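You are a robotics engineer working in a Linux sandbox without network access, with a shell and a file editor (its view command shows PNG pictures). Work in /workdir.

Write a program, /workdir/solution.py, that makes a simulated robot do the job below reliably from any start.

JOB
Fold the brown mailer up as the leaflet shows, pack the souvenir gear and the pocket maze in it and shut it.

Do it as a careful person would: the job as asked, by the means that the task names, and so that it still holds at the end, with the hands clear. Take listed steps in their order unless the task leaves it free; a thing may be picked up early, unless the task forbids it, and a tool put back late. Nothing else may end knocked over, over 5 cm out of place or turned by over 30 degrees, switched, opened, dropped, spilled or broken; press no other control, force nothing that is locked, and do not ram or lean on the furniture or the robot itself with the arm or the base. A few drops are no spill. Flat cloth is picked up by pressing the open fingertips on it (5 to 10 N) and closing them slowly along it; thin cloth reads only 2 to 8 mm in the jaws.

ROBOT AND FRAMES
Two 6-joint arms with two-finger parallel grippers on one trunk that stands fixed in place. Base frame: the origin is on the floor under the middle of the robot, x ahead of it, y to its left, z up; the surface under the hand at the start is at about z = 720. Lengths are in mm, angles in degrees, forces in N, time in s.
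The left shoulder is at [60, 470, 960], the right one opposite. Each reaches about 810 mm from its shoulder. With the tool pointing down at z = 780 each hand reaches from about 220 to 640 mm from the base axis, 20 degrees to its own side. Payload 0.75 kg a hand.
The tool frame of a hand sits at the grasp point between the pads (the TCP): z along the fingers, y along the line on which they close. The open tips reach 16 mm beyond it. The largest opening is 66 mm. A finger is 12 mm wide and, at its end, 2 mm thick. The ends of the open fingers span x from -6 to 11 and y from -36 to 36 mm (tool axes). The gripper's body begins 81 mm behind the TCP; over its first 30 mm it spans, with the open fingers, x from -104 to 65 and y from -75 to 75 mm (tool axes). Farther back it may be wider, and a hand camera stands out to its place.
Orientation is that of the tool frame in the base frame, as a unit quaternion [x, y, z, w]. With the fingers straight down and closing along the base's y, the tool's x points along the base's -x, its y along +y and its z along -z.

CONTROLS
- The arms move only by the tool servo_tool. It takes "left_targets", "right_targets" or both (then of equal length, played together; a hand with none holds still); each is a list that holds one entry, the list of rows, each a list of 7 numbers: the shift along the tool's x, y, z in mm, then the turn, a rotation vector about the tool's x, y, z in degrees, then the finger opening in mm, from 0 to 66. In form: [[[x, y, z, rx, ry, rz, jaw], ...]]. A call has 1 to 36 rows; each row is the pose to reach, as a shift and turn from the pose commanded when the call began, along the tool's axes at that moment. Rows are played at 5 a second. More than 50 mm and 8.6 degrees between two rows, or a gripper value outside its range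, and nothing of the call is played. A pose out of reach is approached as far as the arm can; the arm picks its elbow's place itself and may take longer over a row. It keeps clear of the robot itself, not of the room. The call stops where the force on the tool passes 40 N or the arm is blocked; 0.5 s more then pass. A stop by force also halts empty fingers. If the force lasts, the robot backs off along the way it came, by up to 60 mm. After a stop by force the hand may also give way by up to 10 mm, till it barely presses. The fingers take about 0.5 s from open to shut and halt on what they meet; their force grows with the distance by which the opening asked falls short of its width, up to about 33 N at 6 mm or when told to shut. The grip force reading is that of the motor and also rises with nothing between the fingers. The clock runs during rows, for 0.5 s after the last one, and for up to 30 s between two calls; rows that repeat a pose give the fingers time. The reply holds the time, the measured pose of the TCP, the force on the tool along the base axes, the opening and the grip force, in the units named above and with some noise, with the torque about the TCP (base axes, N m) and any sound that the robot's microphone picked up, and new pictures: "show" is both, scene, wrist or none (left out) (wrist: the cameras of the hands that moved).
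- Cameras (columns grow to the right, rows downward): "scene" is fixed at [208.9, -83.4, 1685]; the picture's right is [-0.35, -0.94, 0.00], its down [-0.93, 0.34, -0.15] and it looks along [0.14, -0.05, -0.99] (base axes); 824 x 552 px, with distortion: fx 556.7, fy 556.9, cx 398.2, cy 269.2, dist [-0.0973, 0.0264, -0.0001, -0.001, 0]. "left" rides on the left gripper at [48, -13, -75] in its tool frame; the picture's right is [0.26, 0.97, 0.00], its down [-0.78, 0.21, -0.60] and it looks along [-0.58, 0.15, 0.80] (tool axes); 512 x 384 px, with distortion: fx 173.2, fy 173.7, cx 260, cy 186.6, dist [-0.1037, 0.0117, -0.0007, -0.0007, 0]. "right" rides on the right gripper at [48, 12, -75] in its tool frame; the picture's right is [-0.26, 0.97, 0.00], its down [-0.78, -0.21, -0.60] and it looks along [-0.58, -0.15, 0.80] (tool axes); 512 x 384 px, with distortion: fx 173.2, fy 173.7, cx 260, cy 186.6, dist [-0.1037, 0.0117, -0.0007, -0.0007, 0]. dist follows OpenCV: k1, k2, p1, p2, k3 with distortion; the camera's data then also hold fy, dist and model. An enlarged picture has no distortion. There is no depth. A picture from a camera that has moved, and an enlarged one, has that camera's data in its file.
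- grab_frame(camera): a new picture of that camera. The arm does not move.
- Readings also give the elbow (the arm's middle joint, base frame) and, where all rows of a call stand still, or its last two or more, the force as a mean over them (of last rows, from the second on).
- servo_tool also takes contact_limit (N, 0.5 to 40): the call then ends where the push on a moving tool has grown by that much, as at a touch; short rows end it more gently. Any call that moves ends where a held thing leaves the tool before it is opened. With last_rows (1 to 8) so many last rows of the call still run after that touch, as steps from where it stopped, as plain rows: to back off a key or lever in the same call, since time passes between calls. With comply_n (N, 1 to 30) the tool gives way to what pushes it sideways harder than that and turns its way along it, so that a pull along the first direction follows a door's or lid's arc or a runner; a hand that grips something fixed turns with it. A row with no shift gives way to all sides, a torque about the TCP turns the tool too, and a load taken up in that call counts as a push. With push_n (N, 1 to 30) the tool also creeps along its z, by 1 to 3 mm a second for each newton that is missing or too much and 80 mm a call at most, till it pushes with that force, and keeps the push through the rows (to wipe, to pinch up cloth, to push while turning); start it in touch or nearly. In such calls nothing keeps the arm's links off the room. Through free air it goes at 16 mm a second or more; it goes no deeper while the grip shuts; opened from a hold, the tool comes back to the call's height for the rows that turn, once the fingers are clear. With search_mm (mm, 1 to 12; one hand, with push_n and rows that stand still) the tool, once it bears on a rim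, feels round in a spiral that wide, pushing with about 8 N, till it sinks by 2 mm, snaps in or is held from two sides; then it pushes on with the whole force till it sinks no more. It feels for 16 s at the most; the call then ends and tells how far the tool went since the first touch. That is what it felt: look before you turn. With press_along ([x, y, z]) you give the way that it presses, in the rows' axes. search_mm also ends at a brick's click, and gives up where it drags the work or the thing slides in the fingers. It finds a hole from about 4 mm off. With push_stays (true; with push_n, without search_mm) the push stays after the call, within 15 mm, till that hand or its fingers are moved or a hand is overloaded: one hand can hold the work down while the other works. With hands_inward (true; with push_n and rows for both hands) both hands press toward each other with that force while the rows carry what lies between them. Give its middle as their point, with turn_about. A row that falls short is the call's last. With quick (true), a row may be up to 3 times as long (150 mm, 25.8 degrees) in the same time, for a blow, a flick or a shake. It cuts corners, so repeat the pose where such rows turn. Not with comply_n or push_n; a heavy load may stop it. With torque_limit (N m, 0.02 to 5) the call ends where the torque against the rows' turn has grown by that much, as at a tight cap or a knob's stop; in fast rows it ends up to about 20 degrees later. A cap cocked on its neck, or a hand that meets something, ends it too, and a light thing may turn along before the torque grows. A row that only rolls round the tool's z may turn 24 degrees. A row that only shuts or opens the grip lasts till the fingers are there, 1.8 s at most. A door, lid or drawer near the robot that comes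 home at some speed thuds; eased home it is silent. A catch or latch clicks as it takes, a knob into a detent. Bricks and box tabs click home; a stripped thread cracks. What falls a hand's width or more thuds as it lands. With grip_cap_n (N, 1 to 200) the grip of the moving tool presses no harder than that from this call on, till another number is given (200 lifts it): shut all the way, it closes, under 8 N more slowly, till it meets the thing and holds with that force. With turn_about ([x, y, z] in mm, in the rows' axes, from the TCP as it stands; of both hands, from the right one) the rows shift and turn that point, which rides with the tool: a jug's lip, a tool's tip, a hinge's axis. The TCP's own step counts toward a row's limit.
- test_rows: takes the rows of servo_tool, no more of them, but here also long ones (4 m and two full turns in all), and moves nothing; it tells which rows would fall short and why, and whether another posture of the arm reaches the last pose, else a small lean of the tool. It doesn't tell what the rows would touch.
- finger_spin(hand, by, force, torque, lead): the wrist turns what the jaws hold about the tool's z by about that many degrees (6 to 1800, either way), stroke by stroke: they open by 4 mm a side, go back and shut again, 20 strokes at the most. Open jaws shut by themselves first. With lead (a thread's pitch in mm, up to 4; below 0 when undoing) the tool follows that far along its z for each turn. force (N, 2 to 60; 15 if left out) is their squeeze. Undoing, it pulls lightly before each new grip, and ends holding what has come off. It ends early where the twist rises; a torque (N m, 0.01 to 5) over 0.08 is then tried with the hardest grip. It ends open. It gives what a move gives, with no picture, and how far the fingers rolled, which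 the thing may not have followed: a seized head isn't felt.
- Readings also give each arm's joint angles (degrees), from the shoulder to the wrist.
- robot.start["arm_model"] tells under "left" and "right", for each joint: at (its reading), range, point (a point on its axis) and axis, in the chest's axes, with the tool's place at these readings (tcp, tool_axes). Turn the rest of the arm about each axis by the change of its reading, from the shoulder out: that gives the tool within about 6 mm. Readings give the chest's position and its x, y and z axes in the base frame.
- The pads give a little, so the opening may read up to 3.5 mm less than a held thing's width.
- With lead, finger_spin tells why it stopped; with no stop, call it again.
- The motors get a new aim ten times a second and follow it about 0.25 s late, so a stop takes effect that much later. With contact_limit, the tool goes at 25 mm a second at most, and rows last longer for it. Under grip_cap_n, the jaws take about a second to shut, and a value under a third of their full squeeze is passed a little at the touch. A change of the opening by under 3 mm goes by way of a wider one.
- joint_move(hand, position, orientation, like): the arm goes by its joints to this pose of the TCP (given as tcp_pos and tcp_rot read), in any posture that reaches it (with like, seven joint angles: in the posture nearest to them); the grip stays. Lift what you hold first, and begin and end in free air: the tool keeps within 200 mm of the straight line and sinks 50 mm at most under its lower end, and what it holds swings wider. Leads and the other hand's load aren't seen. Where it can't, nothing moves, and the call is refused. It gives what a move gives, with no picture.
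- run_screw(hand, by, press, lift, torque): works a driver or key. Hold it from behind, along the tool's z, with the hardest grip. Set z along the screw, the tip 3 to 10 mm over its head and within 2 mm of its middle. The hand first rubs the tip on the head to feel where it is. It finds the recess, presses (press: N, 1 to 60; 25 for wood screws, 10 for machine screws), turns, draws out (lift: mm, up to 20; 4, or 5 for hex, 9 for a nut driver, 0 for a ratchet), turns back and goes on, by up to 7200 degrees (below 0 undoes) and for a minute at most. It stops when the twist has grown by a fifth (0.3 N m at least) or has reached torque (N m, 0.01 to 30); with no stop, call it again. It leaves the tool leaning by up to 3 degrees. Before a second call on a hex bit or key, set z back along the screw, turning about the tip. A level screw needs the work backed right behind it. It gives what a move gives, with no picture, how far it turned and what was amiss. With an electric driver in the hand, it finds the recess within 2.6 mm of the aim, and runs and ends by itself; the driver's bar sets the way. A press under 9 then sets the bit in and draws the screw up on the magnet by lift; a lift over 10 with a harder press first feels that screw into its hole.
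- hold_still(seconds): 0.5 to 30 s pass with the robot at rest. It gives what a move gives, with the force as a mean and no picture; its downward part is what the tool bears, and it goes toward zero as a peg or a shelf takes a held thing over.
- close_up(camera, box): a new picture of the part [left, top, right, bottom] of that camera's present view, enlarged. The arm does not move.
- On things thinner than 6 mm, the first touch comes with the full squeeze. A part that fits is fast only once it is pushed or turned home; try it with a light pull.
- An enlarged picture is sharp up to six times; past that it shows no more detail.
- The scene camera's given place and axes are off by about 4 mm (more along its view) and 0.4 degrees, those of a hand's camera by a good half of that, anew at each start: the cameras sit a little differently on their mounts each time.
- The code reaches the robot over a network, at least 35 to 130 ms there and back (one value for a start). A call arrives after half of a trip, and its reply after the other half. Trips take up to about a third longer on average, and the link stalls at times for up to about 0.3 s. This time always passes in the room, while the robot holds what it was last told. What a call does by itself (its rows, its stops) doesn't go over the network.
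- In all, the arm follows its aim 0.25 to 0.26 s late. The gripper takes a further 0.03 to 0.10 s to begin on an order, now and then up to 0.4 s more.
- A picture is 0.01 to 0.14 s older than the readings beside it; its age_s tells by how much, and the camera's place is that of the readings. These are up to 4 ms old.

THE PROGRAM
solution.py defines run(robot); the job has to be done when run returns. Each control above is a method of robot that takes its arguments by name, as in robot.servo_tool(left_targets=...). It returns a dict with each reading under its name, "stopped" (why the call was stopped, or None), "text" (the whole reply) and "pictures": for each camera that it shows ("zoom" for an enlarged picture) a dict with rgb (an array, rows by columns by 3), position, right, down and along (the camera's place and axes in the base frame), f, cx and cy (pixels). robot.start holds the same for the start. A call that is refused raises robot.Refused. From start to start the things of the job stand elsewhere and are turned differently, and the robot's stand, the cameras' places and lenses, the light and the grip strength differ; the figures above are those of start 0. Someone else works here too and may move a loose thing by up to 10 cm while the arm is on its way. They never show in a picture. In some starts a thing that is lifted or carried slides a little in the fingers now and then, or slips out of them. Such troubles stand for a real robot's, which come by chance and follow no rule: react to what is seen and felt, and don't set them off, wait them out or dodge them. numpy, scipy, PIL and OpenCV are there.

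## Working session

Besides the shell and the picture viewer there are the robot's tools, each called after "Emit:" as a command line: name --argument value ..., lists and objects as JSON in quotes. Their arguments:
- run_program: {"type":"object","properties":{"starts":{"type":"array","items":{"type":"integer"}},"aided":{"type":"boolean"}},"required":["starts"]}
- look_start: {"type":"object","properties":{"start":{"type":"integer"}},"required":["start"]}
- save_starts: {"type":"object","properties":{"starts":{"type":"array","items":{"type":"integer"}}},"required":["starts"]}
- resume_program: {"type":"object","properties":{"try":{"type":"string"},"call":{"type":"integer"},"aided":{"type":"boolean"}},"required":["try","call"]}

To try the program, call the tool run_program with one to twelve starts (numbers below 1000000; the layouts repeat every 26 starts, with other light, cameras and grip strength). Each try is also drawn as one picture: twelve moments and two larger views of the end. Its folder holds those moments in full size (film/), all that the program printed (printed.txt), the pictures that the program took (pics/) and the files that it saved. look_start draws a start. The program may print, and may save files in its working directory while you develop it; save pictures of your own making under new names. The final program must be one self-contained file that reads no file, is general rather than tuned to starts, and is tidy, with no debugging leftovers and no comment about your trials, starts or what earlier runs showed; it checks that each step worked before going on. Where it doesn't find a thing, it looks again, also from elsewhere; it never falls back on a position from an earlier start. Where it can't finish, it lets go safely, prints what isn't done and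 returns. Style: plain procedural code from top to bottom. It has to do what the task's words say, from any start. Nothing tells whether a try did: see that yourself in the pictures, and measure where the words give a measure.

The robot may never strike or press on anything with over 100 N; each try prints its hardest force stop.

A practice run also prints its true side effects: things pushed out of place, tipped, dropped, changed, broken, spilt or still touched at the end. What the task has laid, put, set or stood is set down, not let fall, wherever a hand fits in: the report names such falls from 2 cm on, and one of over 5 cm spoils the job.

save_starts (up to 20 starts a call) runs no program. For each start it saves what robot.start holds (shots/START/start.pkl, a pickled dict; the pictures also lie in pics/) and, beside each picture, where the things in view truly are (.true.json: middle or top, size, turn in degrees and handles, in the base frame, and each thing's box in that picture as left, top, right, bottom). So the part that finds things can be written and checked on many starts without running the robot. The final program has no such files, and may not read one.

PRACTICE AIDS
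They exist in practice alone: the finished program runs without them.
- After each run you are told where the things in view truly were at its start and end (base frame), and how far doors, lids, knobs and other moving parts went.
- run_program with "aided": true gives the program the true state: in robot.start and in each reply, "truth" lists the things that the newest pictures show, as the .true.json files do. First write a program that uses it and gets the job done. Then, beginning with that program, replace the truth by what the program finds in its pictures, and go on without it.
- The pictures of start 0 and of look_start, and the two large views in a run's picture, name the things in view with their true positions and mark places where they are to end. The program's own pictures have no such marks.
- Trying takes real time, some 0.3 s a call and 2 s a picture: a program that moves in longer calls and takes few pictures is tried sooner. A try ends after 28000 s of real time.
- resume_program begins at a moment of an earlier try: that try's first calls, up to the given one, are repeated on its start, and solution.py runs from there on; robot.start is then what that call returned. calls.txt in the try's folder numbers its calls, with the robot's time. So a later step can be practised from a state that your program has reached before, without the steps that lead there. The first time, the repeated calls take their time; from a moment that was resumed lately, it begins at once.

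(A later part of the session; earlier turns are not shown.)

```bash
cd /workdir/dev; cat core.py model.py
```

```text
import cv2
import numpy as np
from scipy.optimize import least_squares
from scipy.spatial.transform import Rotation

S = {}
HANDS = ("left", "right")
SIDE = {"left": -1, "right": 1}
OTHER = {"left": "right", "right": "left"}
TABLE = 720.0


# ---------------------------------------------------------------- poses

def sin(a):
    return np.sin(np.radians(a))


def cos(a):
    return np.cos(np.radians(a))


def rx(a):
    c, s = cos(a), sin(a)
    return np.array([[1, 0, 0], [0, c, -s], [0, s, c]])


def ry(a):
    c, s = cos(a), sin(a)
    return np.array([[c, 0, s], [0, 1, 0], [-s, 0, c]])


def rz(a):
    c, s = cos(a), sin(a)
    return np.array([[c, -s, 0], [s, c, 0], [0, 0, 1]])


def pose(p, R=np.eye(3)):
    T = np.eye(4)
    T[:3, :3] = R
    T[:3, 3] = p
    return T


def inv(T):
    return pose(-T[:3, :3].T @ T[:3, 3], T[:3, :3].T)


def apply(T, P):
    return np.asarray(P, float) @ T[:3, :3].T + T[:3, 3]


def rotvec(R):
    return np.degrees(cv2.Rodrigues(np.ascontiguousarray(R))[0].ravel())


def turn(v):
    return cv2.Rodrigues(np.radians(np.asarray(v, float)))[0]


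def nudge(x):
    return pose(x[:3], turn(x[3:6]))


def unit(v):
    v = np.asarray(v, float)
    return v / np.linalg.norm(v)


def axes(z, y):
    z = unit(z)
    y = unit(np.asarray(y, float) - z * (np.asarray(y, float) @ z))
    return np.stack([np.cross(y, z), y, z], 1)


def blend(A, B, f):
    return pose(A[:3, 3] + (B[:3, 3] - A[:3, 3]) * f, A[:3, :3] @ turn(rotvec(A[:3, :3].T @ B[:3, :3]) * f))


def gap(A, B):
    return np.linalg.norm(A[:3, 3] - B[:3, 3]), np.linalg.norm(rotvec(A[:3, :3].T @ B[:3, :3]))


# ---------------------------------------------------------------- arm model

FLANGE = ry(90)
WRIST = 199.7
LOW = np.array([-170, -100, 12, -168, 3, -168])
HIGH = np.array([170, 68, 172, 168, 121, 168])
GIVE = np.array([0.14, 0.26, 0.14, 0.5, 0.4, 0.5])


def chain(h, q):
    s = SIDE[h]
    shoulder = np.array([60, -470.0 * s, 960])
    R1 = rz(s * q[0])
    R2 = R1 @ ry(q[1])
    R3 = R2 @ ry(q[2] - 90)
    R4 = R3 @ rx(s * q[3])
    R5 = R4 @ ry(q[4])
    R6 = R5 @ rx(s * q[5])
    elbow = shoulder + R2 @ [60, 0, 300]
    wrist = elbow + R3[:, 0] * 300
    points = np.array([shoulder, shoulder, elbow, wrist, wrist, wrist])
    pins = np.array([s * R1[:, 2], R2[:, 1], R3[:, 1], s * R4[:, 0], R5[:, 1], s * R6[:, 0]])
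    return pose(wrist + R6[:, 0] * WRIST, R6 @ FLANGE), points, pins


def forward(h, q):
    return chain(h, q)[0]


def solve(h, T):
    """Joint angles for a tool pose; None if it is out of reach."""
    s = SIDE[h]
    w = T[:3, 3] - WRIST * T[:3, 2] - [60, -470.0 * s, 960]
    r, upper = np.hypot(w[0], w[1]), np.hypot(60, 300)
    d = np.hypot(r, w[2])
    if not 60 < d < upper + 298:
        return None
    q1 = np.degrees(np.arctan2(w[1], w[0]))
    lean = np.degrees(np.arctan2(r, w[2]) - np.arccos((upper ** 2 + d * d - 300 ** 2) / (2 * upper * d)))
    q2 = lean - np.degrees(np.arctan2(60, 300))
    q3 = (np.degrees(np.arctan2(r - upper * sin(lean), w[2] - upper * cos(lean))) - q2) % 360
    W = (rz(q1) @ ry(q2 + q3 - 90)).T @ T[:3, :3] @ FLANGE.T
    q4, q5, q6 = np.arctan2(W[1, 0], -W[2, 0]), np.arccos(np.clip(W[0, 0], -1, 1)), np.arctan2(W[0, 1], W[0, 2])
    return np.r_[s * q1, q2, q3, np.degrees([s * q4, q5, s * q6])]


def leeway(h, T):
    """How far the joints lie from their ends at this pose."""
    q = solve(h, T)
    return -99.0 if q is None else float(min((q - LOW).min(), (HIGH - q).min()))


def reachable(h, T, margin=0.0):
    return leeway(h, T) > margin


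def lead(h, q, way, load):
    """How far each joint's command has to lie off its angle to move it that way: friction, sag and a push downward."""
    T, points, pins = chain(h, q)

    def torque(centre, force, n=6):
        return (np.cross((centre - points) * 1e-3, force) * pins).sum(1) * (np.arange(6) < n)

    g = np.array([0, 0, -9.81])
    weight = (torque((points[1] + points[2]) / 2, 0.8 * g, 2) + torque(0.4 * points[2] + 0.6 * points[3], 0.9 * g, 3)
              + torque(points[3] + 90 * T[:3, 2] - 15 * T[:3, 0], g))
    push = torque(apply(T, load[1]), load[0])
    friction = np.array([0.135, 0.42, 0.235, 0.17, 0.25, 0.22])
    friction += (np.abs(weight) + np.abs(weight - push)) / 2 * [0, 0.085, 0.064, 0.05, 0.2, 0]
    sag = np.array([0.02, -0.38, -0.08, 0, -0.05, 0]) - weight * [0, 0.12, 0.057, 0.9, 0.37, 0.5]
    trim = S["trim"][h]
    return sag + GIVE * push + trim.mean(0) + way * (friction + (trim[0] - trim[1]) / 2)


# ---------------------------------------------------------------- moving

def call(name, **args):
    reply = getattr(S["robot"], name)(**args)
    S["now"].update({k: v for k, v in reply.items() if k != "pictures"})
    return reply


def reading(h):
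    return pose(S["now"][h + "_tcp_pos"], Rotation.from_quat(S["now"][h + "_tcp_rot"]).as_matrix())


def joints(h):
    q = np.delete(np.array(S["now"][h + "_joint angles"], float), 2)
    T, points, pins = chain(h, q)
    J = np.cross(pins, T[:3, 3] - points).T * np.pi / 180
    return q + J.T @ np.linalg.solve(J @ J.T + 2 * np.eye(3), reading(h)[:3, 3] - T[:3, 3])


def tool(h):
    """Where the tool truly is, by the calibrated joints."""
    return forward(h, joints(h) + S["offset"][h])


def jump(h, T):
    """Free move by the joints; it also fixes the commanded pose."""
    q = solve(h, T) - S["offset"][h]
    C = forward(h, q)
    call("joint_move", hand=h, position=C[:3, 3].tolist(),
         orientation=Rotation.from_matrix(C[:3, :3]).as_quat().tolist(), like=np.insert(q, 2, 0).tolist())
    S["command"][h], S["aim"][h], S["way"][h], S["goal"][h] = C, T, np.zeros(6), q


def spaced(first, poses, step, twist=7.0):
    out = []
    for T in poses:
        d, a = gap(first, T)
        n = max(1, int(np.ceil(max(d / step, a / twist) - 1e-6)))
        out += [blend(first, T, (i + 1) / n) for i in range(n)]
        first = T
    return out


def commands(h, path):
    """Commanded poses that take the arm truly along the path; also the joints and ways they end in."""
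    q, way, out, load = joints(h), S["way"][h].copy(), [], S["load"][h]
    if np.any(load[0]) and S["goal"].get(h) is not None:
        q = S["goal"][h]
    for T in path:
        if not reachable(h, T):
            raise Failed(f"a pose is out of the {h} hand's reach")
        goal = solve(h, T) - S["offset"][h]
        if np.abs(goal - q).max() > 60:
            raise Failed(f"the {h} wrist would have to flip")
        moved = np.abs(goal - q) > 0.04
        new = np.where(moved, np.sign(goal - q), way)
        out.append([])
        if new[1] != way[1] and np.abs(goal - q)[:3].max() < 1.5:
            out[-1].append(forward(h, q + lead(h, q, new * 0.8, load)))
        q, way = np.where(moved, goal, q), new
        out[-1].append(forward(h, goal + lead(h, goal, way, load)))
    return out, q, way


def play(paths, jaws=None, rest=0, **options):
    """Runs the hands along their paths, a pose a row. Returns why it stopped, or None."""
    n = max(len(p) for p in paths.values()) + rest
    plans, openings = {}, {}
    for h, path in paths.items():
        jaw = (jaws or {}).get(h, S["jaw"][h])
        openings[h] = [jaw] * n if np.isscalar(jaw) else list(jaw) + [jaw[-1]] * (n - len(jaw))
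        plans[h], S["goal"][h], S["way"][h] = commands(h, list(path) + [path[-1]] * (n - len(path)))
        S["aim"][h] = path[-1]
    rows = {h: [] for h in paths}
    last = {h: S["command"][h] for h in paths}
    for k in range(n):
        for i in range(-max(len(plans[h][k]) for h in paths), 0):
            nxt = {h: plans[h][k][i] if -i <= len(plans[h][k]) else last[h] for h in paths}
            parts = max(int(np.ceil(max(d / 48, a / 8.3, 0.1))) for d, a in (gap(last[h], nxt[h]) for h in paths))
            for h in paths:
                rows[h] += [(blend(last[h], nxt[h], (j + 1) / parts), openings[h][k]) for j in range(parts)]
            last = nxt
    total = len(next(iter(rows.values())))
    show = options.pop("show", None)
    for k in range(0, total, 36):
        args = dict(options)
        for h in paths:
            shifts = [(inv(S["command"][h]) @ T, jaw) for T, jaw in rows[h][k:k + 36]]
            args[h + "_targets"] = [[[*D[:3, 3].tolist(), *rotvec(D[:3, :3]).tolist(), float(jaw)] for D, jaw in shifts]]
            S["command"][h], S["jaw"][h] = rows[h][k:k + 36][-1]
        if show and k + 36 >= total:
            args["show"] = show
        S["reply"] = call("servo_tool", **args)
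        if S["reply"]["stopped"]:
            print("stopped:", S["reply"]["stopped"])  #D
            for h in paths:
                S["command"][h], S["aim"][h], S["way"][h], S["goal"][h] = reading(h), tool(h), np.zeros(6), joints(h)
            return S["reply"]["stopped"]
    return None


def move(h, poses, jaw=None, step=30.0, **options):
    poses = [poses] if isinstance(poses, np.ndarray) else poses
    return play({h: spaced(S["aim"][h], poses, step)}, None if jaw is None else {h: jaw}, **options)


def swing(h, T, jaw=None, **options):
    """Through free air by the joints, so that the wrist never has to flip."""
    if not reachable(h, T):
        raise Failed(f"a pose is out of the {h} hand's reach")
    a, b = solve(h, S["aim"][h]), solve(h, T)
    n = int(np.abs((b - a) / [4, 4, 5, 7, 7, 8]).max()) + 1
    return move(h, [forward(h, a + (b - a) * (i + 1) / n) for i in range(n)], jaw, 45, **options)


def bear(h, newtons, point=(0, 0, 16), aside=(0, 0, 0), **options):
    """Makes the hand press down, and aside, with that point of it from now on."""
    S["load"][h] = (np.array([0, 0, -newtons]) + aside, point)
    return play({h: [S["aim"][h]]}, **options)


def learn(h, gain=0.6):
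    """After a move in free air: trims the leads by what the joints missed."""
    miss = np.clip(S["goal"][h] - joints(h), -0.5, 0.5) * gain
    for row, sign in ((0, 1), (1, -1)):
        S["trim"][h][row] += np.where(S["way"][h] == sign, miss, 0.4 * miss)
    S["trim"][h] = np.clip(S["trim"][h], -0.8, 0.8)


def settle(h, within=0.8, tries=3):
    for _ in range(tries):
        learn(h)
        if gap(tool(h), S["aim"][h])[0] < within:
            return
        play({h: [S["aim"][h]]})


class Failed(Exception):
    pass


def begin(robot):
    S.update(robot=robot, now={k: v for k, v in robot.start.items() if k != "pictures"}, command={}, aim={}, way={}, goal={})
    S["offset"] = {h: np.zeros(6) for h in HANDS}
    S["trim"] = {h: np.zeros((2, 6)) for h in HANDS}
    S["folds"], S["items"] = {}, {}
    S["jaw"] = {h: 66.0 for h in HANDS}
    S["load"] = {h: (np.zeros(3), (0, 0, 16)) for h in HANDS}


# ---------------------------------------------------------------- the mailer
# Its frame: origin under the middle of the floor, u to the right, v toward the lid, w up.

CARD = 2.4


def both_sides(half):
    return half + [(-u, v) for u, v in half[::-1]]


def both_ends(half):
    return half + [(u, -v) for u, v in half[::-1]]


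# name: parent, the way it points when flat, where its crease lies along that way, outline
PANELS = {
    "floor": (None, (0, 0), 0, both_sides([(88.3, -52.4), (88.3, 52.4)])),
    "front": ("floor", (0, -1), 52.4, both_sides([(5.5, -102.3), (9.5, -106.3), (11, -111.8), (85.8, -111.8), (85.8, -52.4)])),
    "back": ("floor", (0, 1), 52.4, both_sides([(85.8, 52.4), (85.8, 111.4)])),
    "lid": ("back", (0, 1), 111.4, both_sides([(78, 111.4), (78, 213)])),
    "tuck": ("lid", (0, 1), 213, both_sides([(72.5, 213), (72.5, 244.5), (70.9, 252.7), (66.2, 259.7), (59.2, 264.4), (51, 266)])),
}
EAR = [(85, 55.5), (128.8, 55.5), (133.1, 59.8), (133.1, 94), (108, 108.3), (85, 109.7)]
SIDE_PANELS = {
    "front ear": ("front", 85, [(u, -v) for u, v in EAR[::-1]]),
    "back ear": ("back", 85, EAR),
    "wing": ("lid", 77, [(77, 114.1), (85, 115.1), (93, 118.4), (102, 124.6), (110.7, 133.6), (120.2, 146), (127, 157.5),
                         (127, 188.6), (77, 207.2)]),
    "outer": ("floor", 88.3, both_ends([(88.3, -54.3), (147.4, -54.3)])),
    "top": ("outer", 147.4, both_ends([(147.4, -50.2), (154.1, -50.2)])),
    "inner": ("top", 154.1, both_ends([(154.1, -50.2), (210.6, -47), (210.6, -38), (213.9, -35.4), (213.9, -19.6), (210.6, -17)])),
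}
for hand, sign in SIDE.items():
    for part, (parent, crease, outline) in SIDE_PANELS.items():
        PANELS[f"{hand} {part}"] = (parent if parent in PANELS else f"{hand} {parent}", (sign, 0), crease,
                                    [(sign * u, v) for u, v in outline[::sign]])


def placed(name, folds):
    """Takes a panel's points from the flat blank to where they are with the creases at these angles."""
    parent, way, crease, _ = PANELS[name]
    if parent is None:
        return np.eye(4)
    pin = np.array([way[0] * crease, way[1] * crease, CARD / 2])
    R = turn(np.array([way[1], -way[0], 0.0]) * folds.get(name, 0.0))
    return placed(parent, folds) @ pose(pin - R @ pin, R)


UPRIGHT = axes([0, 0, -1], [-1, 0, 0])
TIP = (2.5, 0, 16)


def lean(out=0.0, fore=0.0, spin=0.0):
    """A hand's attitude over the mailer's right half: leaning to the right, leaning to the robot, turned about itself."""
    return ry(out) @ rx(fore) @ UPRIGHT @ rz(spin)


def at(h, place, R, point=TIP):
    """The tool pose that puts this point of the hand at a place of the mailer; mirrored for the left hand."""
    T = pose(np.asarray(place, float) - R @ point, R)
    return S["box"] @ np.diag([SIDE[h], 1, 1, 1]) @ T @ np.diag([1, SIDE[h], 1, 1])
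```

```bash
cd /workdir/dev; cat box.py; cat r2.py; cat dbg.py; cat mk.sh
```

```text
# ---------------------------------------------------------------- the side walls

def pinching(h, angle):
    return at(h, on("front", angle, [48, -90.4, CARD / 2]), rx(90 - angle) @ lean(20, 0, -90))


def pinch(h):
    """Takes hold of the front wall, sets it upright and bears down on it."""
    T = pinching(h, fold("front"))
    swing(h, lifted(T, 0, 70), jaw=36)
    move(h, T, step=15)
    learn(h)
    move(h, T, jaw=0, rest=2)
    st(h, "pinched")  #D
    bear(h, 12)
    move(h, pinching(h, 90), step=3)
    st(h, "upright")  #D


def unpinch(h):
    bear(h, 0)
    move(h, S["aim"][h], jaw=30, rest=1)
    move(h, lifted(S["aim"][h], 0, 70))


def raise_side(h):
    def fork(angle, r):
        return at(h, [88.3 + r * cos(angle), 0, 4.0 + r * sin(angle)], lean(57), (2.5, -33, 16))

    swing(h, lifted(fork(0, 140), 60), jaw=66)
    move(h, lifted(fork(0, 140), 8), step=15)
    settle(h)
    move(h, [fork(0, 136), fork(0, 106)], step=6)
    play({h: [fork(a, 102) for a in np.arange(2, 46, 3)]})
    play({h: [fork(a, 100) for a in np.arange(48, 101, 4)]})
    call("hold_still", seconds=3)
    play({h: [fork(a, 100) for a in np.arange(96, 50, -6)]})
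    move(h, lifted(S["aim"][h], 30, 40))


def straddling(h, u, w, jaw=66.0, tilt=15.0, spin=180.0):
    """The pose with the inner fingertip at this place and the other one outside it."""
    return at(h, [u, -10, w], lean(tilt, 0, spin), (2.5, -jaw / 2, 16))


def on_side(top, inner, reach):
    """The place on the inner wall's face, this far from its crease, with the outer wall upright."""
    return apply(placed("right inner", {"right outer": 90, "right top": top, "right inner": inner}), [154.1 + reach, 0, 0])[::2]


def lean_on(h, down, inward=0.0):
    S["load"][h] = (S["box"][:3, :3] @ [-SIDE[h] * inward, 0, -down], (2.5, 0, 16))


def squeeze(h, newtons, **options):
    S["jaw"][h] = 0
    call("servo_tool", **{h + "_targets": [[[0] * 7] * 4]}, grip_cap_n=newtons, **options)


def roll_side(h):
    swing(h, lifted(straddling(h, 190, 42, spin=202), 50), jaw=66)
    move(h, [straddling(h, u, w, spin=spin) for u, w, spin in ((190, 42, 202), (160, 55, 200), (123, 74, 196), (92, 79, 192))], step=8)
    for tops, down, inward in ((range(-10, 26, 5), 3, 6), (range(30, 61, 5), 6, 4), (range(65, 96, 5), 8, 2)):
        lean_on(h, down, inward)
        play({h: [straddling(h, *on_side(top, 32, 13), spin=190) for top in tops]}, show="both")
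        st(h, str(tops[-1])); err(h)  #D
    call("hold_still", seconds=4)
    lean_on(h, 6, 2)
    steps = np.linspace(0, 1, 12)
    jaws = 66 - 26 * steps
    play({h: [straddling(h, *on_side(90, 40 + 12 * f, 13 + 17 * f), jaw, 15, 190 - 10 * f) for f, jaw in zip(steps, jaws)]}, {h: jaws}, show="both")
    st(h, "down"); err(h)  #D
    lean_on(h, 6)
    squeeze(h, 5, show="both")
    st(h, "squeezed"); err(h)  #D
    for tilt, cap in ((8, 7), (1, 10), (-6, 14)):
        move(h, at(h, [89.5, -10, 28], lean(tilt, 0, 180), (2.5, min(width(h), 24) / 2, 16)), step=2, grip_cap_n=cap, rest=2, show="both")
        st(h, "rolled"); err(h)  #D
    squeeze(h, 200, show="both")
    st(h, "squeezed"); err(h)  #D
    bear(h, 22, show="both")
    st(h, "lowered"); err(h)  #D
    bear(h, 0)
    move(h, S["aim"][h], jaw=40, rest=2, show="both")
    st(h, "opened")  #D


def run(robot):
    restore(robot, '046', 381)
    try:
        h = 'right'
        push_back(h, 96, 3); truth('pushed', ('scene', 'right'))
        mark('ready')
        roll_side('right')
        move(h, S['aim'][h], jaw=66); move(h, lifted(S['aim'][h], 70)); truth('lifted', ('scene', 'right', 'left'))
        mark('rolled')
    except Failed as failure:
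        print("Not done:", failure)


import pickle, os
np.set_printoptions(precision=1, suppress=True, linewidth=200)
_call = call
def call(name, **args):
    r = _call(name, **args); S['n'] = S.get('n', 0) + 1
    if 'truth' in r:
        S.setdefault('true', {}).update({t['name'].replace('brown mailer ', ''): t for t in r['truth']})
    if r.get('text') and any(k in r['text'] for k in ('click', 'thud', 'short', 'reach', 'heard', 'sound')): print('TEXT', S['n'], [l for l in r['text'].split('\n') if any(k in l for k in ('click', 'thud', 'short', 'reach', 'heard', 'sound'))])
    return r
def mark(tag):
    tr()
    print('MARK', tag, 'call', S['n'], 't', S['now']['time'])
    pickle.dump({k: v for k, v in S.items() if k not in ('robot', 'reply')}, open(f"state_{S['n']}.pkl", 'wb'))
def restore(robot, run, n):
    import glob
    S.update(pickle.load(open(glob.glob(f'/workdir/runs/{run}*/state_{n}.pkl')[0], 'rb'))); S['robot'] = robot
    S['load'] = {h: (l[0] * np.ones(3), l[1]) for h, l in S['load'].items()}
def err(h, tag='', off=(2.5, 0, 16)):
    M = inv(S['box']); A = M @ tool(h); B = M @ S['aim'][h]; off = np.array(off) * [1, SIDE[h], 1]
    print(tag, h[0], 'tip', apply(A, off), 'err', apply(A, off) - apply(B, off), 'rot', rotvec(A[:3, :3] @ B[:3, :3].T), 'F', M[:3, :3] @ S['now'][h + '_contact_force'], 'w', S['now'][h + '_grip_width'], S['now'][h + '_grip_force'])
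def truth(tag='', cams=('scene',)):
    S['true'] = {}
    for cam in cams: call('grab_frame', camera=cam)
    tr(tag)
def tr(tag=''):
    d = S.get('true', {}); m = d.get('brown mailer', {})
    print(tag, 'TRUTH', m.get('centre'), m.get('yaw'), m.get('tilt'), ' '.join(''.join(w[0] for w in k.split()) + '=%.1f' % v['now'] for k, v in sorted(d.items()) if 'now' in v and abs(v['now']) > 2))
    S['true'] = {}
def st(h, tag):
    tr('%s j%.1f g%.1f F%s' % (tag, S['now'][h + '_grip_width'], S['now'][h + '_grip_force'], S['box'][:3, :3].T @ S['now'][h + '_contact_force']))
def dbg_fit(h, box, folds, share, doubt):
    D = inv(S['box']) @ box
    print('  fit', h, ' '.join('%.2f' % x for x in share), box[:2, 3], '%.1f' % np.degrees(np.arctan2(box[1, 0], box[0, 0])), 'moved', D[:2, 3], ' '.join(''.join(w[0] for w in k.split()) + '=%.1f' % folds[k] for k in doubt if k in PANELS))
cd /workdir/dev; cat core.py model.py see.py cal.py dbg.py act.py fold.py box.py "$@" > ../solution.py
```

```bash
cd /workdir/dev; cat fold.py main.py; cat act.py
```

```text
# ---------------------------------------------------------------- folding

FLAT_PLACE = pose([297, 110, TABLE], rz(-90))
WORK_PLACE = pose([355, 30, TABLE], rz(-90))


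def fold(name):
    return S["folds"].get(name, 0.0)


def on(name, angle, point):
    """Where a point of a panel on the mailer's right half lies with its crease at this angle."""
    return apply(placed(name, {name: angle}), point)


def repeat(act, done, what, tries=3):
    for _ in range(tries):
        if done():
            return
        act()
    if not done():
        raise Failed(what)


def near(goal):
    distance, angle = gap(S["box"], goal)
    return distance < 12 and angle < 4


def lay_out():
    park(glide(FLAT_PLACE))
    riding = {name: apply(inv(S["box"]), [*place, TABLE]) for name, place in S["items"].items() if room_beside(place, [S["box"]]) < 0}
    drag(FLAT_PLACE, ((125, 30), (125, -25), (185, 20), (185, -20), (55, 160)), 0)
    S["items"].update({name: apply(FLAT_PLACE, place)[:2] for name, place in riding.items()})
    rest("right")
    survey("left")
    rest("left")


def pry_wing():
    pry("left", (69, 173), (1, 0), 58, 34)
    survey("left", {"left wing": 10}, [{"left wing": 14}])


def lift_back():
    """Forks under the raised wing and swings the back wall up, with the lid on it."""
    def fork(angle, u, r, tilt, under):
        return at("left", on("back", angle, [u, 52.4 + r, -under]), rx(angle / 2) @ lean(tilt), (2.5, -33, 16))

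    swing("left", lifted(fork(0, 150, 118, 57, -5), 90), jaw=66)
    hover("left", lambda: fork(0, 150, 118, 57, -30), 66)
    press("right", at("right", [68, -34, CARD], lean(45, 5)), 24)
    move("left", fork(0, 145, 118, 57, -15))
    settle("left")
    move("left", [fork(0, 136, 118, 57, -3.5), fork(0, 100, 118, 57, -3.5), fork(6, 92, 115, 60, -2), fork(12, 82, 112, 62, 1),
                  fork(20, 72, 110, 66, 1)], step=6)
    move("left", [fork(a, 72, 110, np.interp(a, [20, 45], [66, 83]), 0) for a in np.r_[24:109:4, 104:55:-6]])
    move("left", lifted(S["aim"]["left"], 0, 100))
    unpress("right")
    rest("right")
    survey("left", {"back": 12, "left wing": 3}, [{"back": 50}, {"back": 0}])


def centre():
    drag(WORK_PLACE, ((130, -10),), 30)
    rest("right")
    survey("left", {"back": 5})


def pry_side(h):
    rest(OTHER[h])
    pry(h, (149, 0), (1, 0), 61.6, 35)
    survey(h, {f"{h} inner": 10}, [{f"{h} inner": 13}])


def pry_front():
    rest("right")
    pry("left", (50, -49.5), (0, -1), 62, 34)
    survey("left", {"front": 10}, [{"front": 13}])


def hold(h):
    press(h, at(h, [138, -5, CARD], lean(42)), 22)


def raise_front():
    """Leads the front wall's edge round with a pad, far enough for it to spring back to upright."""
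    def pad(angle, inset=0.0):
        deep = np.interp(angle, [80, 100], [0, 9])
        R = rx(np.interp(angle, [70, 130], [8, 0])) @ lean(0, 0, -90)
        return at("left", on("front", angle, [50, -111.8 + deep + inset, 0]), R, (2.5, 33, 7 + deep))

    def beside():
        return pose(S["box"][:3, 1] * -7) @ pad(fold("front"))

    press("right", at("right", [66, 25, CARD], lean(42)), 24)
    swing("left", lifted(beside(), 60), jaw=66)
    hover("left", lambda: lifted(beside(), 25), 66, {"front": 3})
    first = fold("front")
    move("left", beside(), step=15)
    settle("left")
    move("left", pad(first, 5 * (first < 50)), step=3)
    st("left", "touch"); err("left")  #D
    play({"left": [pad(a, np.interp(a, [20, 50, 80], [6, 6, 0]) * (first < 50)) for a in np.arange(first + 2, 84, 3)]
          + [pad(a) for a in range(86, 151, 4)]})
    st("left", "top")  #D
    call("hold_still", seconds=6)
    play({"left": [pad(a) for a in range(146, 75, -5)]})
    move("left", lifted(S["aim"]["left"], 50))
    unpress("right")
    rest("right")
    survey("left", {"front": 12, "back": 3}, [{"front": 83}, {"front": 14}])


def push_back(h, last, seconds):
    """Leads the lid, and with it the back wall, forward to this angle with the fingertips."""
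    def rod(angle, u=72, off=3):
        yaw, tilt, spin = (np.interp(angle, [40, 70, 100, 148], v) for v in ([6, 16, 20, 0], [66, 60, 55, 55], [-30, 10, 45, 45]))
        return at(h, on("back", angle, [u, 155, -off]), rz(yaw) @ lean(tilt, 0, spin))

    first = fold("back")
    swing(h, lifted(rod(first, 165, 16), 60), jaw=0)
    move(h, [rod(first, 160, 16), rod(first, 72, 16)], step=14)
    play({h: [rod(a) for a in np.r_[first:last:4, last]]})
    st(h, "top")  #D
    call("hold_still", seconds=seconds)
    play({h: [rod(a) for a in np.arange(last - 4, 70, -5)]})
    move(h, rod(75, 165, 20))


def raise_back():
    """Takes the back wall far enough over for it to spring back to upright."""
    hold("right")
    push_back("left", 149, 6)
    unpress("right")
    rest("right")
    survey("left", {"front": 3, "back": 12, "lid": 4}, [{"back": 80, "lid": 3}, {"back": first}])


def fold_ear(h, end):
    """Leads an ear round with the fingertips, low down so that its wall stays up."""
    name, sign = f"{h} {end} ear", 1 if end == "back" else -1

    def tip(angle, off=0.0):
        F = placed(f"right {end} ear", {end: fold(end), f"right {end} ear": angle})
        place = apply(F, [125, sign * 66, -off - 2 - 4 * abs(F[1, 2])])
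        if end == "front":
            return at(h, place, rz(np.interp(angle, [90, 140], [0, 8])) @ lean(45, 0, np.interp(angle, [90, 120], [0, 30])))
        return at(h, place, rz(np.interp(angle, [0, 60], [-5, -16])) @ lean(45, 0, np.interp(angle, [60, 110], [-35, 0])))

    first = fold(name)
    swing(h, lifted(tip(first, 14), 0, 90), jaw=0)
    move(h, tip(first, 14), step=15)
    learn(h)
    play({h: [tip(a) for a in np.arange(first - 8, 143, 4.5)]})
    st(h, "top")  #D
    call("hold_still", seconds=5)
    play({h: [tip(a) for a in range(136, 74, -7)]})
    move(h, lifted(S["aim"][h], 10, 70))
    S["folds"][name] = 82


def fold_ears(h):
    survey(h, {"front": 3, "back": 3})
    hold(OTHER[h])
    for end in ("front", "back"):
        fold_ear(h, end)
    unpress(OTHER[h])
    survey(h, {"front": 4, "back": 4})


def run(robot):
    begin(robot)
    try:
        get_bearings()
        for name in ITEMS:
            find_item(name)
        repeat(lay_out, lambda: near(FLAT_PLACE), "the blank could not be laid out")
        park([S["box"]])
        rest("right")
        mark("laid out")  #D
        repeat(pry_wing, lambda: fold("left wing") > 8, "the wing could not be lifted")
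        repeat(lift_back, lambda: fold("back") > 30, "the back wall could not be lifted")
        repeat(centre, lambda: near(WORK_PLACE), "the mailer could not be moved")
        mark("centred")  #D
        for h in HANDS[::-1]:
            repeat(lambda: pry_side(h), lambda: fold(f"{h} inner") > 7, f"the {h} side could not be lifted")
        repeat(pry_front, lambda: fold("front") > 8, "the front wall could not be lifted")
        mark("pried")  #D
        repeat(raise_front, lambda: fold("front") > 72, "the front wall does not stand")
        repeat(raise_back, lambda: fold("back") > 70, "the back wall does not stand")
        mark("walls")  #D
        for h in HANDS:
            fold_ears(h)
        for h in HANDS:
            rest(h)
        mark("ears")  #D
    except Failed as failure:
        print("Not done:", failure)


# ---------------------------------------------------------------- basic acts

def lifted(T, up=0.0, back=0.0):
    return pose([0, 0, up]) @ T @ pose([0, 0, -back])


def sided(h, point):
    return np.array(point) * [1, SIDE[h], 1]


def width(h):
    return S["now"][h + "_grip_width"]


def rest(h):
    """Takes a hand to its own side, high above the table."""
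    T = pose([320, -300 * SIDE[h], 920], rx(15 * SIDE[h]) @ DOWN)
    swing(h, T)
    jump(h, T)


def survey(h, doubts=(), options=({},)):
    """Looks at the whole mailer from the hand's side, and from elsewhere if it is not made out."""
    for place, R in (((150, -20, 150), lean(20, 0, -90)), ((190, -70, 190), lean(25, 0, -75)), ((200, 0, 110), lean(30, 0, -90))):
        T = at(h, place, R)
        if reachable(h, T, 5):
            swing(h, T, jaw=66, rest=1)
            if observe(h, doubts, options):
                tr("survey")  #D
                return
    raise Failed("the mailer was not made out")


def hover(h, over, jaw, doubts=()):
    """Takes the hand to a pose over the mailer and looks from there, till the mailer is where it was expected."""
    for _ in range(4):
        T = over()
        swing(h, T, jaw=jaw, rest=1)
        learn(h)
        if not observe(h, doubts):
            move(h, lifted(T, 60))
            survey(h, doubts)
        elif gap(T, over())[0] < 15:
            return
    raise Failed("the mailer was not made out")


def press(h, T, newtons):
    """Sets the shut fingertips on the card and leans on it."""
    swing(h, lifted(T, 25, 50), jaw=0)
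    move(h, lifted(T, 9))
    learn(h)
    move(h, T, step=3)
    bear(h, newtons, TIP)


def unpress(h):
    bear(h, 0)
    move(h, [lifted(S["aim"][h], 10), lifted(S["aim"][h], 25, 50)], step=15)


def glide(goal):
    """The mailer's poses on its way to this one."""
    distance, angle = gap(S["box"], goal)
    n = int(np.ceil(max(distance / 8, angle / 3, 2)))
    return [blend(S["box"], goal, i / n) for i in range(n + 1)]


def drag(goal, places, least_lean):
    """Slides the mailer to this pose under a fingertip of each hand, set on the best of these places."""
    paths = {}
    for h in HANDS:
        choices = []
        for u, v in places:
            tips = [apply(box, [u * SIDE[h], v, CARD]) for box in glide(goal)]
            for out in range(least_lean, 50, 5):
                R = rx(out * SIDE[h]) @ DOWN
                path = [pose(tip - R @ TIP, R) for tip in tips]
                if all(reachable(h, lifted(T, up), 14) for T in path for up in (0, 60)):
                    under = [tips[0][:2] - [0, SIDE[h] * out * k] for k in (0, 0.5, 1, 1.5, 2, 2.5)]
                    room = min(np.linalg.norm(item - p) for item in S["items"].values() for p in under)
                    choices.append((3 * min(room, 55) - out - len(choices), path))
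                    break
        if not choices:
            raise Failed(f"the mailer is out of the {h} hand's reach")
        paths[h] = max(choices, key=lambda choice: choice[0])[1]
    for h in HANDS:
        press(h, paths[h][0], 10)
    play({h: paths[h][1:] for h in HANDS})
    for h in HANDS:
        bear(h, 0)
    for h in HANDS:
        unpress(h)
    S["box"] = goal


def pry(h, pivot, way, span, roll):
    """Lifts a flat flap: one fingertip holds the card down beside the crease, the other grips the flap's edge, and the hand rolls."""
    upright = lean(0, 0, 90 * way[1])
    side = np.sign(upright[:2, 1] @ way)
    wide = min(66.0, span + 5)
    level = -np.degrees(CARD / wide) - 0.2
    tip = sided(h, (2.5, -side * wide / 2, 16))

    def rolled(angle, jaw, height=CARD):
        return at(h, [*pivot, height], turn([way[1] * angle, -way[0] * angle, 0]) @ upright, (2.5, -side * jaw / 2, 16))

    swing(h, rolled(level, wide, 100), jaw=wide)
    hover(h, lambda: rolled(level, wide, 45), wide)
    move(h, rolled(level, wide, 9), step=12)
    settle(h)
    move(h, rolled(level, wide), step=3)
    bear(h, 22, tip)
    move(h, rolled(level, span), jaw=span - 15, grip_cap_n=7, rest=3)
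    st(h, "shut")  #D
    bear(h, 24, tip, -3 * S["box"][:3, :2] @ [way[0] * SIDE[h], way[1]])
    move(h, rolled(level + 0.7, span), grip_cap_n=13, rest=1)
    play({h: [rolled(a, span - 2) for a in np.r_[np.arange(level + 1.3, 1, 0.6), np.arange(1.5, roll + 0.1, 1.5)]]})
    st(h, "rolled")  #D
    play({h: [rolled(a, span - 2) for a in np.linspace(roll - 3, 0.45 * roll, 6)]})
    S["load"][h] = (np.array([0, 0, -8.0]), tip)
    move(h, rolled(0.45 * roll, wide), jaw=wide, grip_cap_n=200, rest=1)
    bear(h, 0)
    move(h, [lifted(S["aim"][h], 0, 15), lifted(S["aim"][h], 70, 15)], step=12)


# ---------------------------------------------------------------- the gear and the maze

ITEMS = ("souvenir gear", "pocket maze")
PARKING = (np.array([505.0, -62]), np.array([490.0, -128]))


def find_item(name):
    """Looks with the scene camera, then with the right hand's from several places."""
    for place in (None, (270, -130, 880), (420, -130, 870), (300, -260, 880), (360, -30, 900)):
        if place is not None:
            swing("right", pose(place, DOWN), jaw=66, rest=1)
        middle = spot(rough_view("scene") if place is None else snapshot("right"), name, S["items"].get(name))
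        if middle is not None:
            S["items"][name] = middle
            print("found", name, middle, place)  #D
            return
    raise Failed(f"the {name} was not found")


def gripping(h, place, pitch):
    """The pose that grips a thing lying at this place, the hand leaning toward its shoulder."""
    R = rz(np.degrees(np.arctan2(place[1] + 470 * SIDE[h], place[0] - 60))) @ ry(-pitch) @ DOWN
    return pose([*place, TABLE + 8 + 4 * sin(pitch)] - R @ TIP, R)


def easiest(places, hands):
    """The hand and the lean that reach all these places with the most ease."""
    ease, h, pitch = max((min(16, *(leeway(h, lifted(gripping(h, place, pitch), up)) for place in places for up in (0, 25))) - pitch / 20
                          - hands.index(h), h, pitch) for h in hands for pitch in range(0, 49, 2))
    if ease < 0:
        raise Failed("a thing lies out of reach")
    return h, pitch


def holds(h):
    return 45 < width(h) < 61


def pick(name, goals=(), hands=("right", "left")):
    """Takes the gear or the maze just off the table, so that it can be set down at the goals. Returns the hand and its lean."""
    for _ in range(6):
        place = S["items"][name]
        h, pitch = easiest([place, *goals], hands)
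        swing(h, lifted(gripping(h, place, pitch), 15, 70), jaw=66, rest=1)
        learn(h)
        middle = spot(snapshot(h), name, place)
        print("pick", name, h, pitch, place, middle, S.get("true", {}).get(name, {}).get("centre"))  #D
        if middle is None:
            rest(h)
            find_item(name)
            continue
        S["items"][name] = middle
        if np.linalg.norm(middle - place) > 12 or easiest([middle, *goals], hands)[1] > pitch + 3:
            continue
        T = gripping(h, middle, pitch)
        move(h, lifted(T, 12, 10), step=15)
        settle(h)
        if not move(h, T, step=6, contact_limit=18):
            move(h, T, jaw=0, rest=2, grip_cap_n=200)
            st(h, "gripped")  #D
            if holds(h) and not move(h, lifted(T, 22), step=8) and holds(h):
                return h, pitch
        move(h, S["aim"][h], jaw=66, rest=1)
        move(h, lifted(T, 15, 70))
    raise Failed(f"the {name} could not be gripped")


def room_beside(place, boxes):
    """How far a place lies from the flat blank at any of these poses."""
    return min(-cv2.pointPolygonTest(np.float32(panel[3]), apply(inv(box), [*place, TABLE])[:2].tolist(), True)
               for box in boxes for panel in PANELS.values())


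def parked(name):
    return min(np.linalg.norm(S["items"][name] - place) for place in PARKING) < 12


def park(boxes):
    """Sets the gear and the maze down behind the right side, at places that the blank at these poses leaves free."""
    for _ in range(6):
        moves = [(np.linalg.norm(S["items"][name] - place), name, place) for name, other in (ITEMS, ITEMS[::-1]) for place in PARKING
                 if not parked(name) and np.linalg.norm(S["items"][other] - place) > 60 and room_beside(place, boxes) > 32]
        if not moves:
            return
        _, name, place = min(moves, key=lambda m: m[0])
        h, pitch = pick(name, [place])
        T = gripping(h, place, pitch)
        if not move(h, lifted(T, 22), step=20) and holds(h):
            move(h, lifted(T, -1), step=6)
            S["items"][name] = place
        move(h, S["aim"][h], jaw=66, rest=1)
        move(h, [lifted(S["aim"][h], 12, 10), lifted(S["aim"][h], 15, 70)], rest=1)
        middle = spot(snapshot(h), name, place)
        print("parked", name, middle)  #D
        if h == "left" or middle is None:
            rest(h)
        if middle is None:
            find_item(name)
        else:
            S["items"][name] = middle
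```

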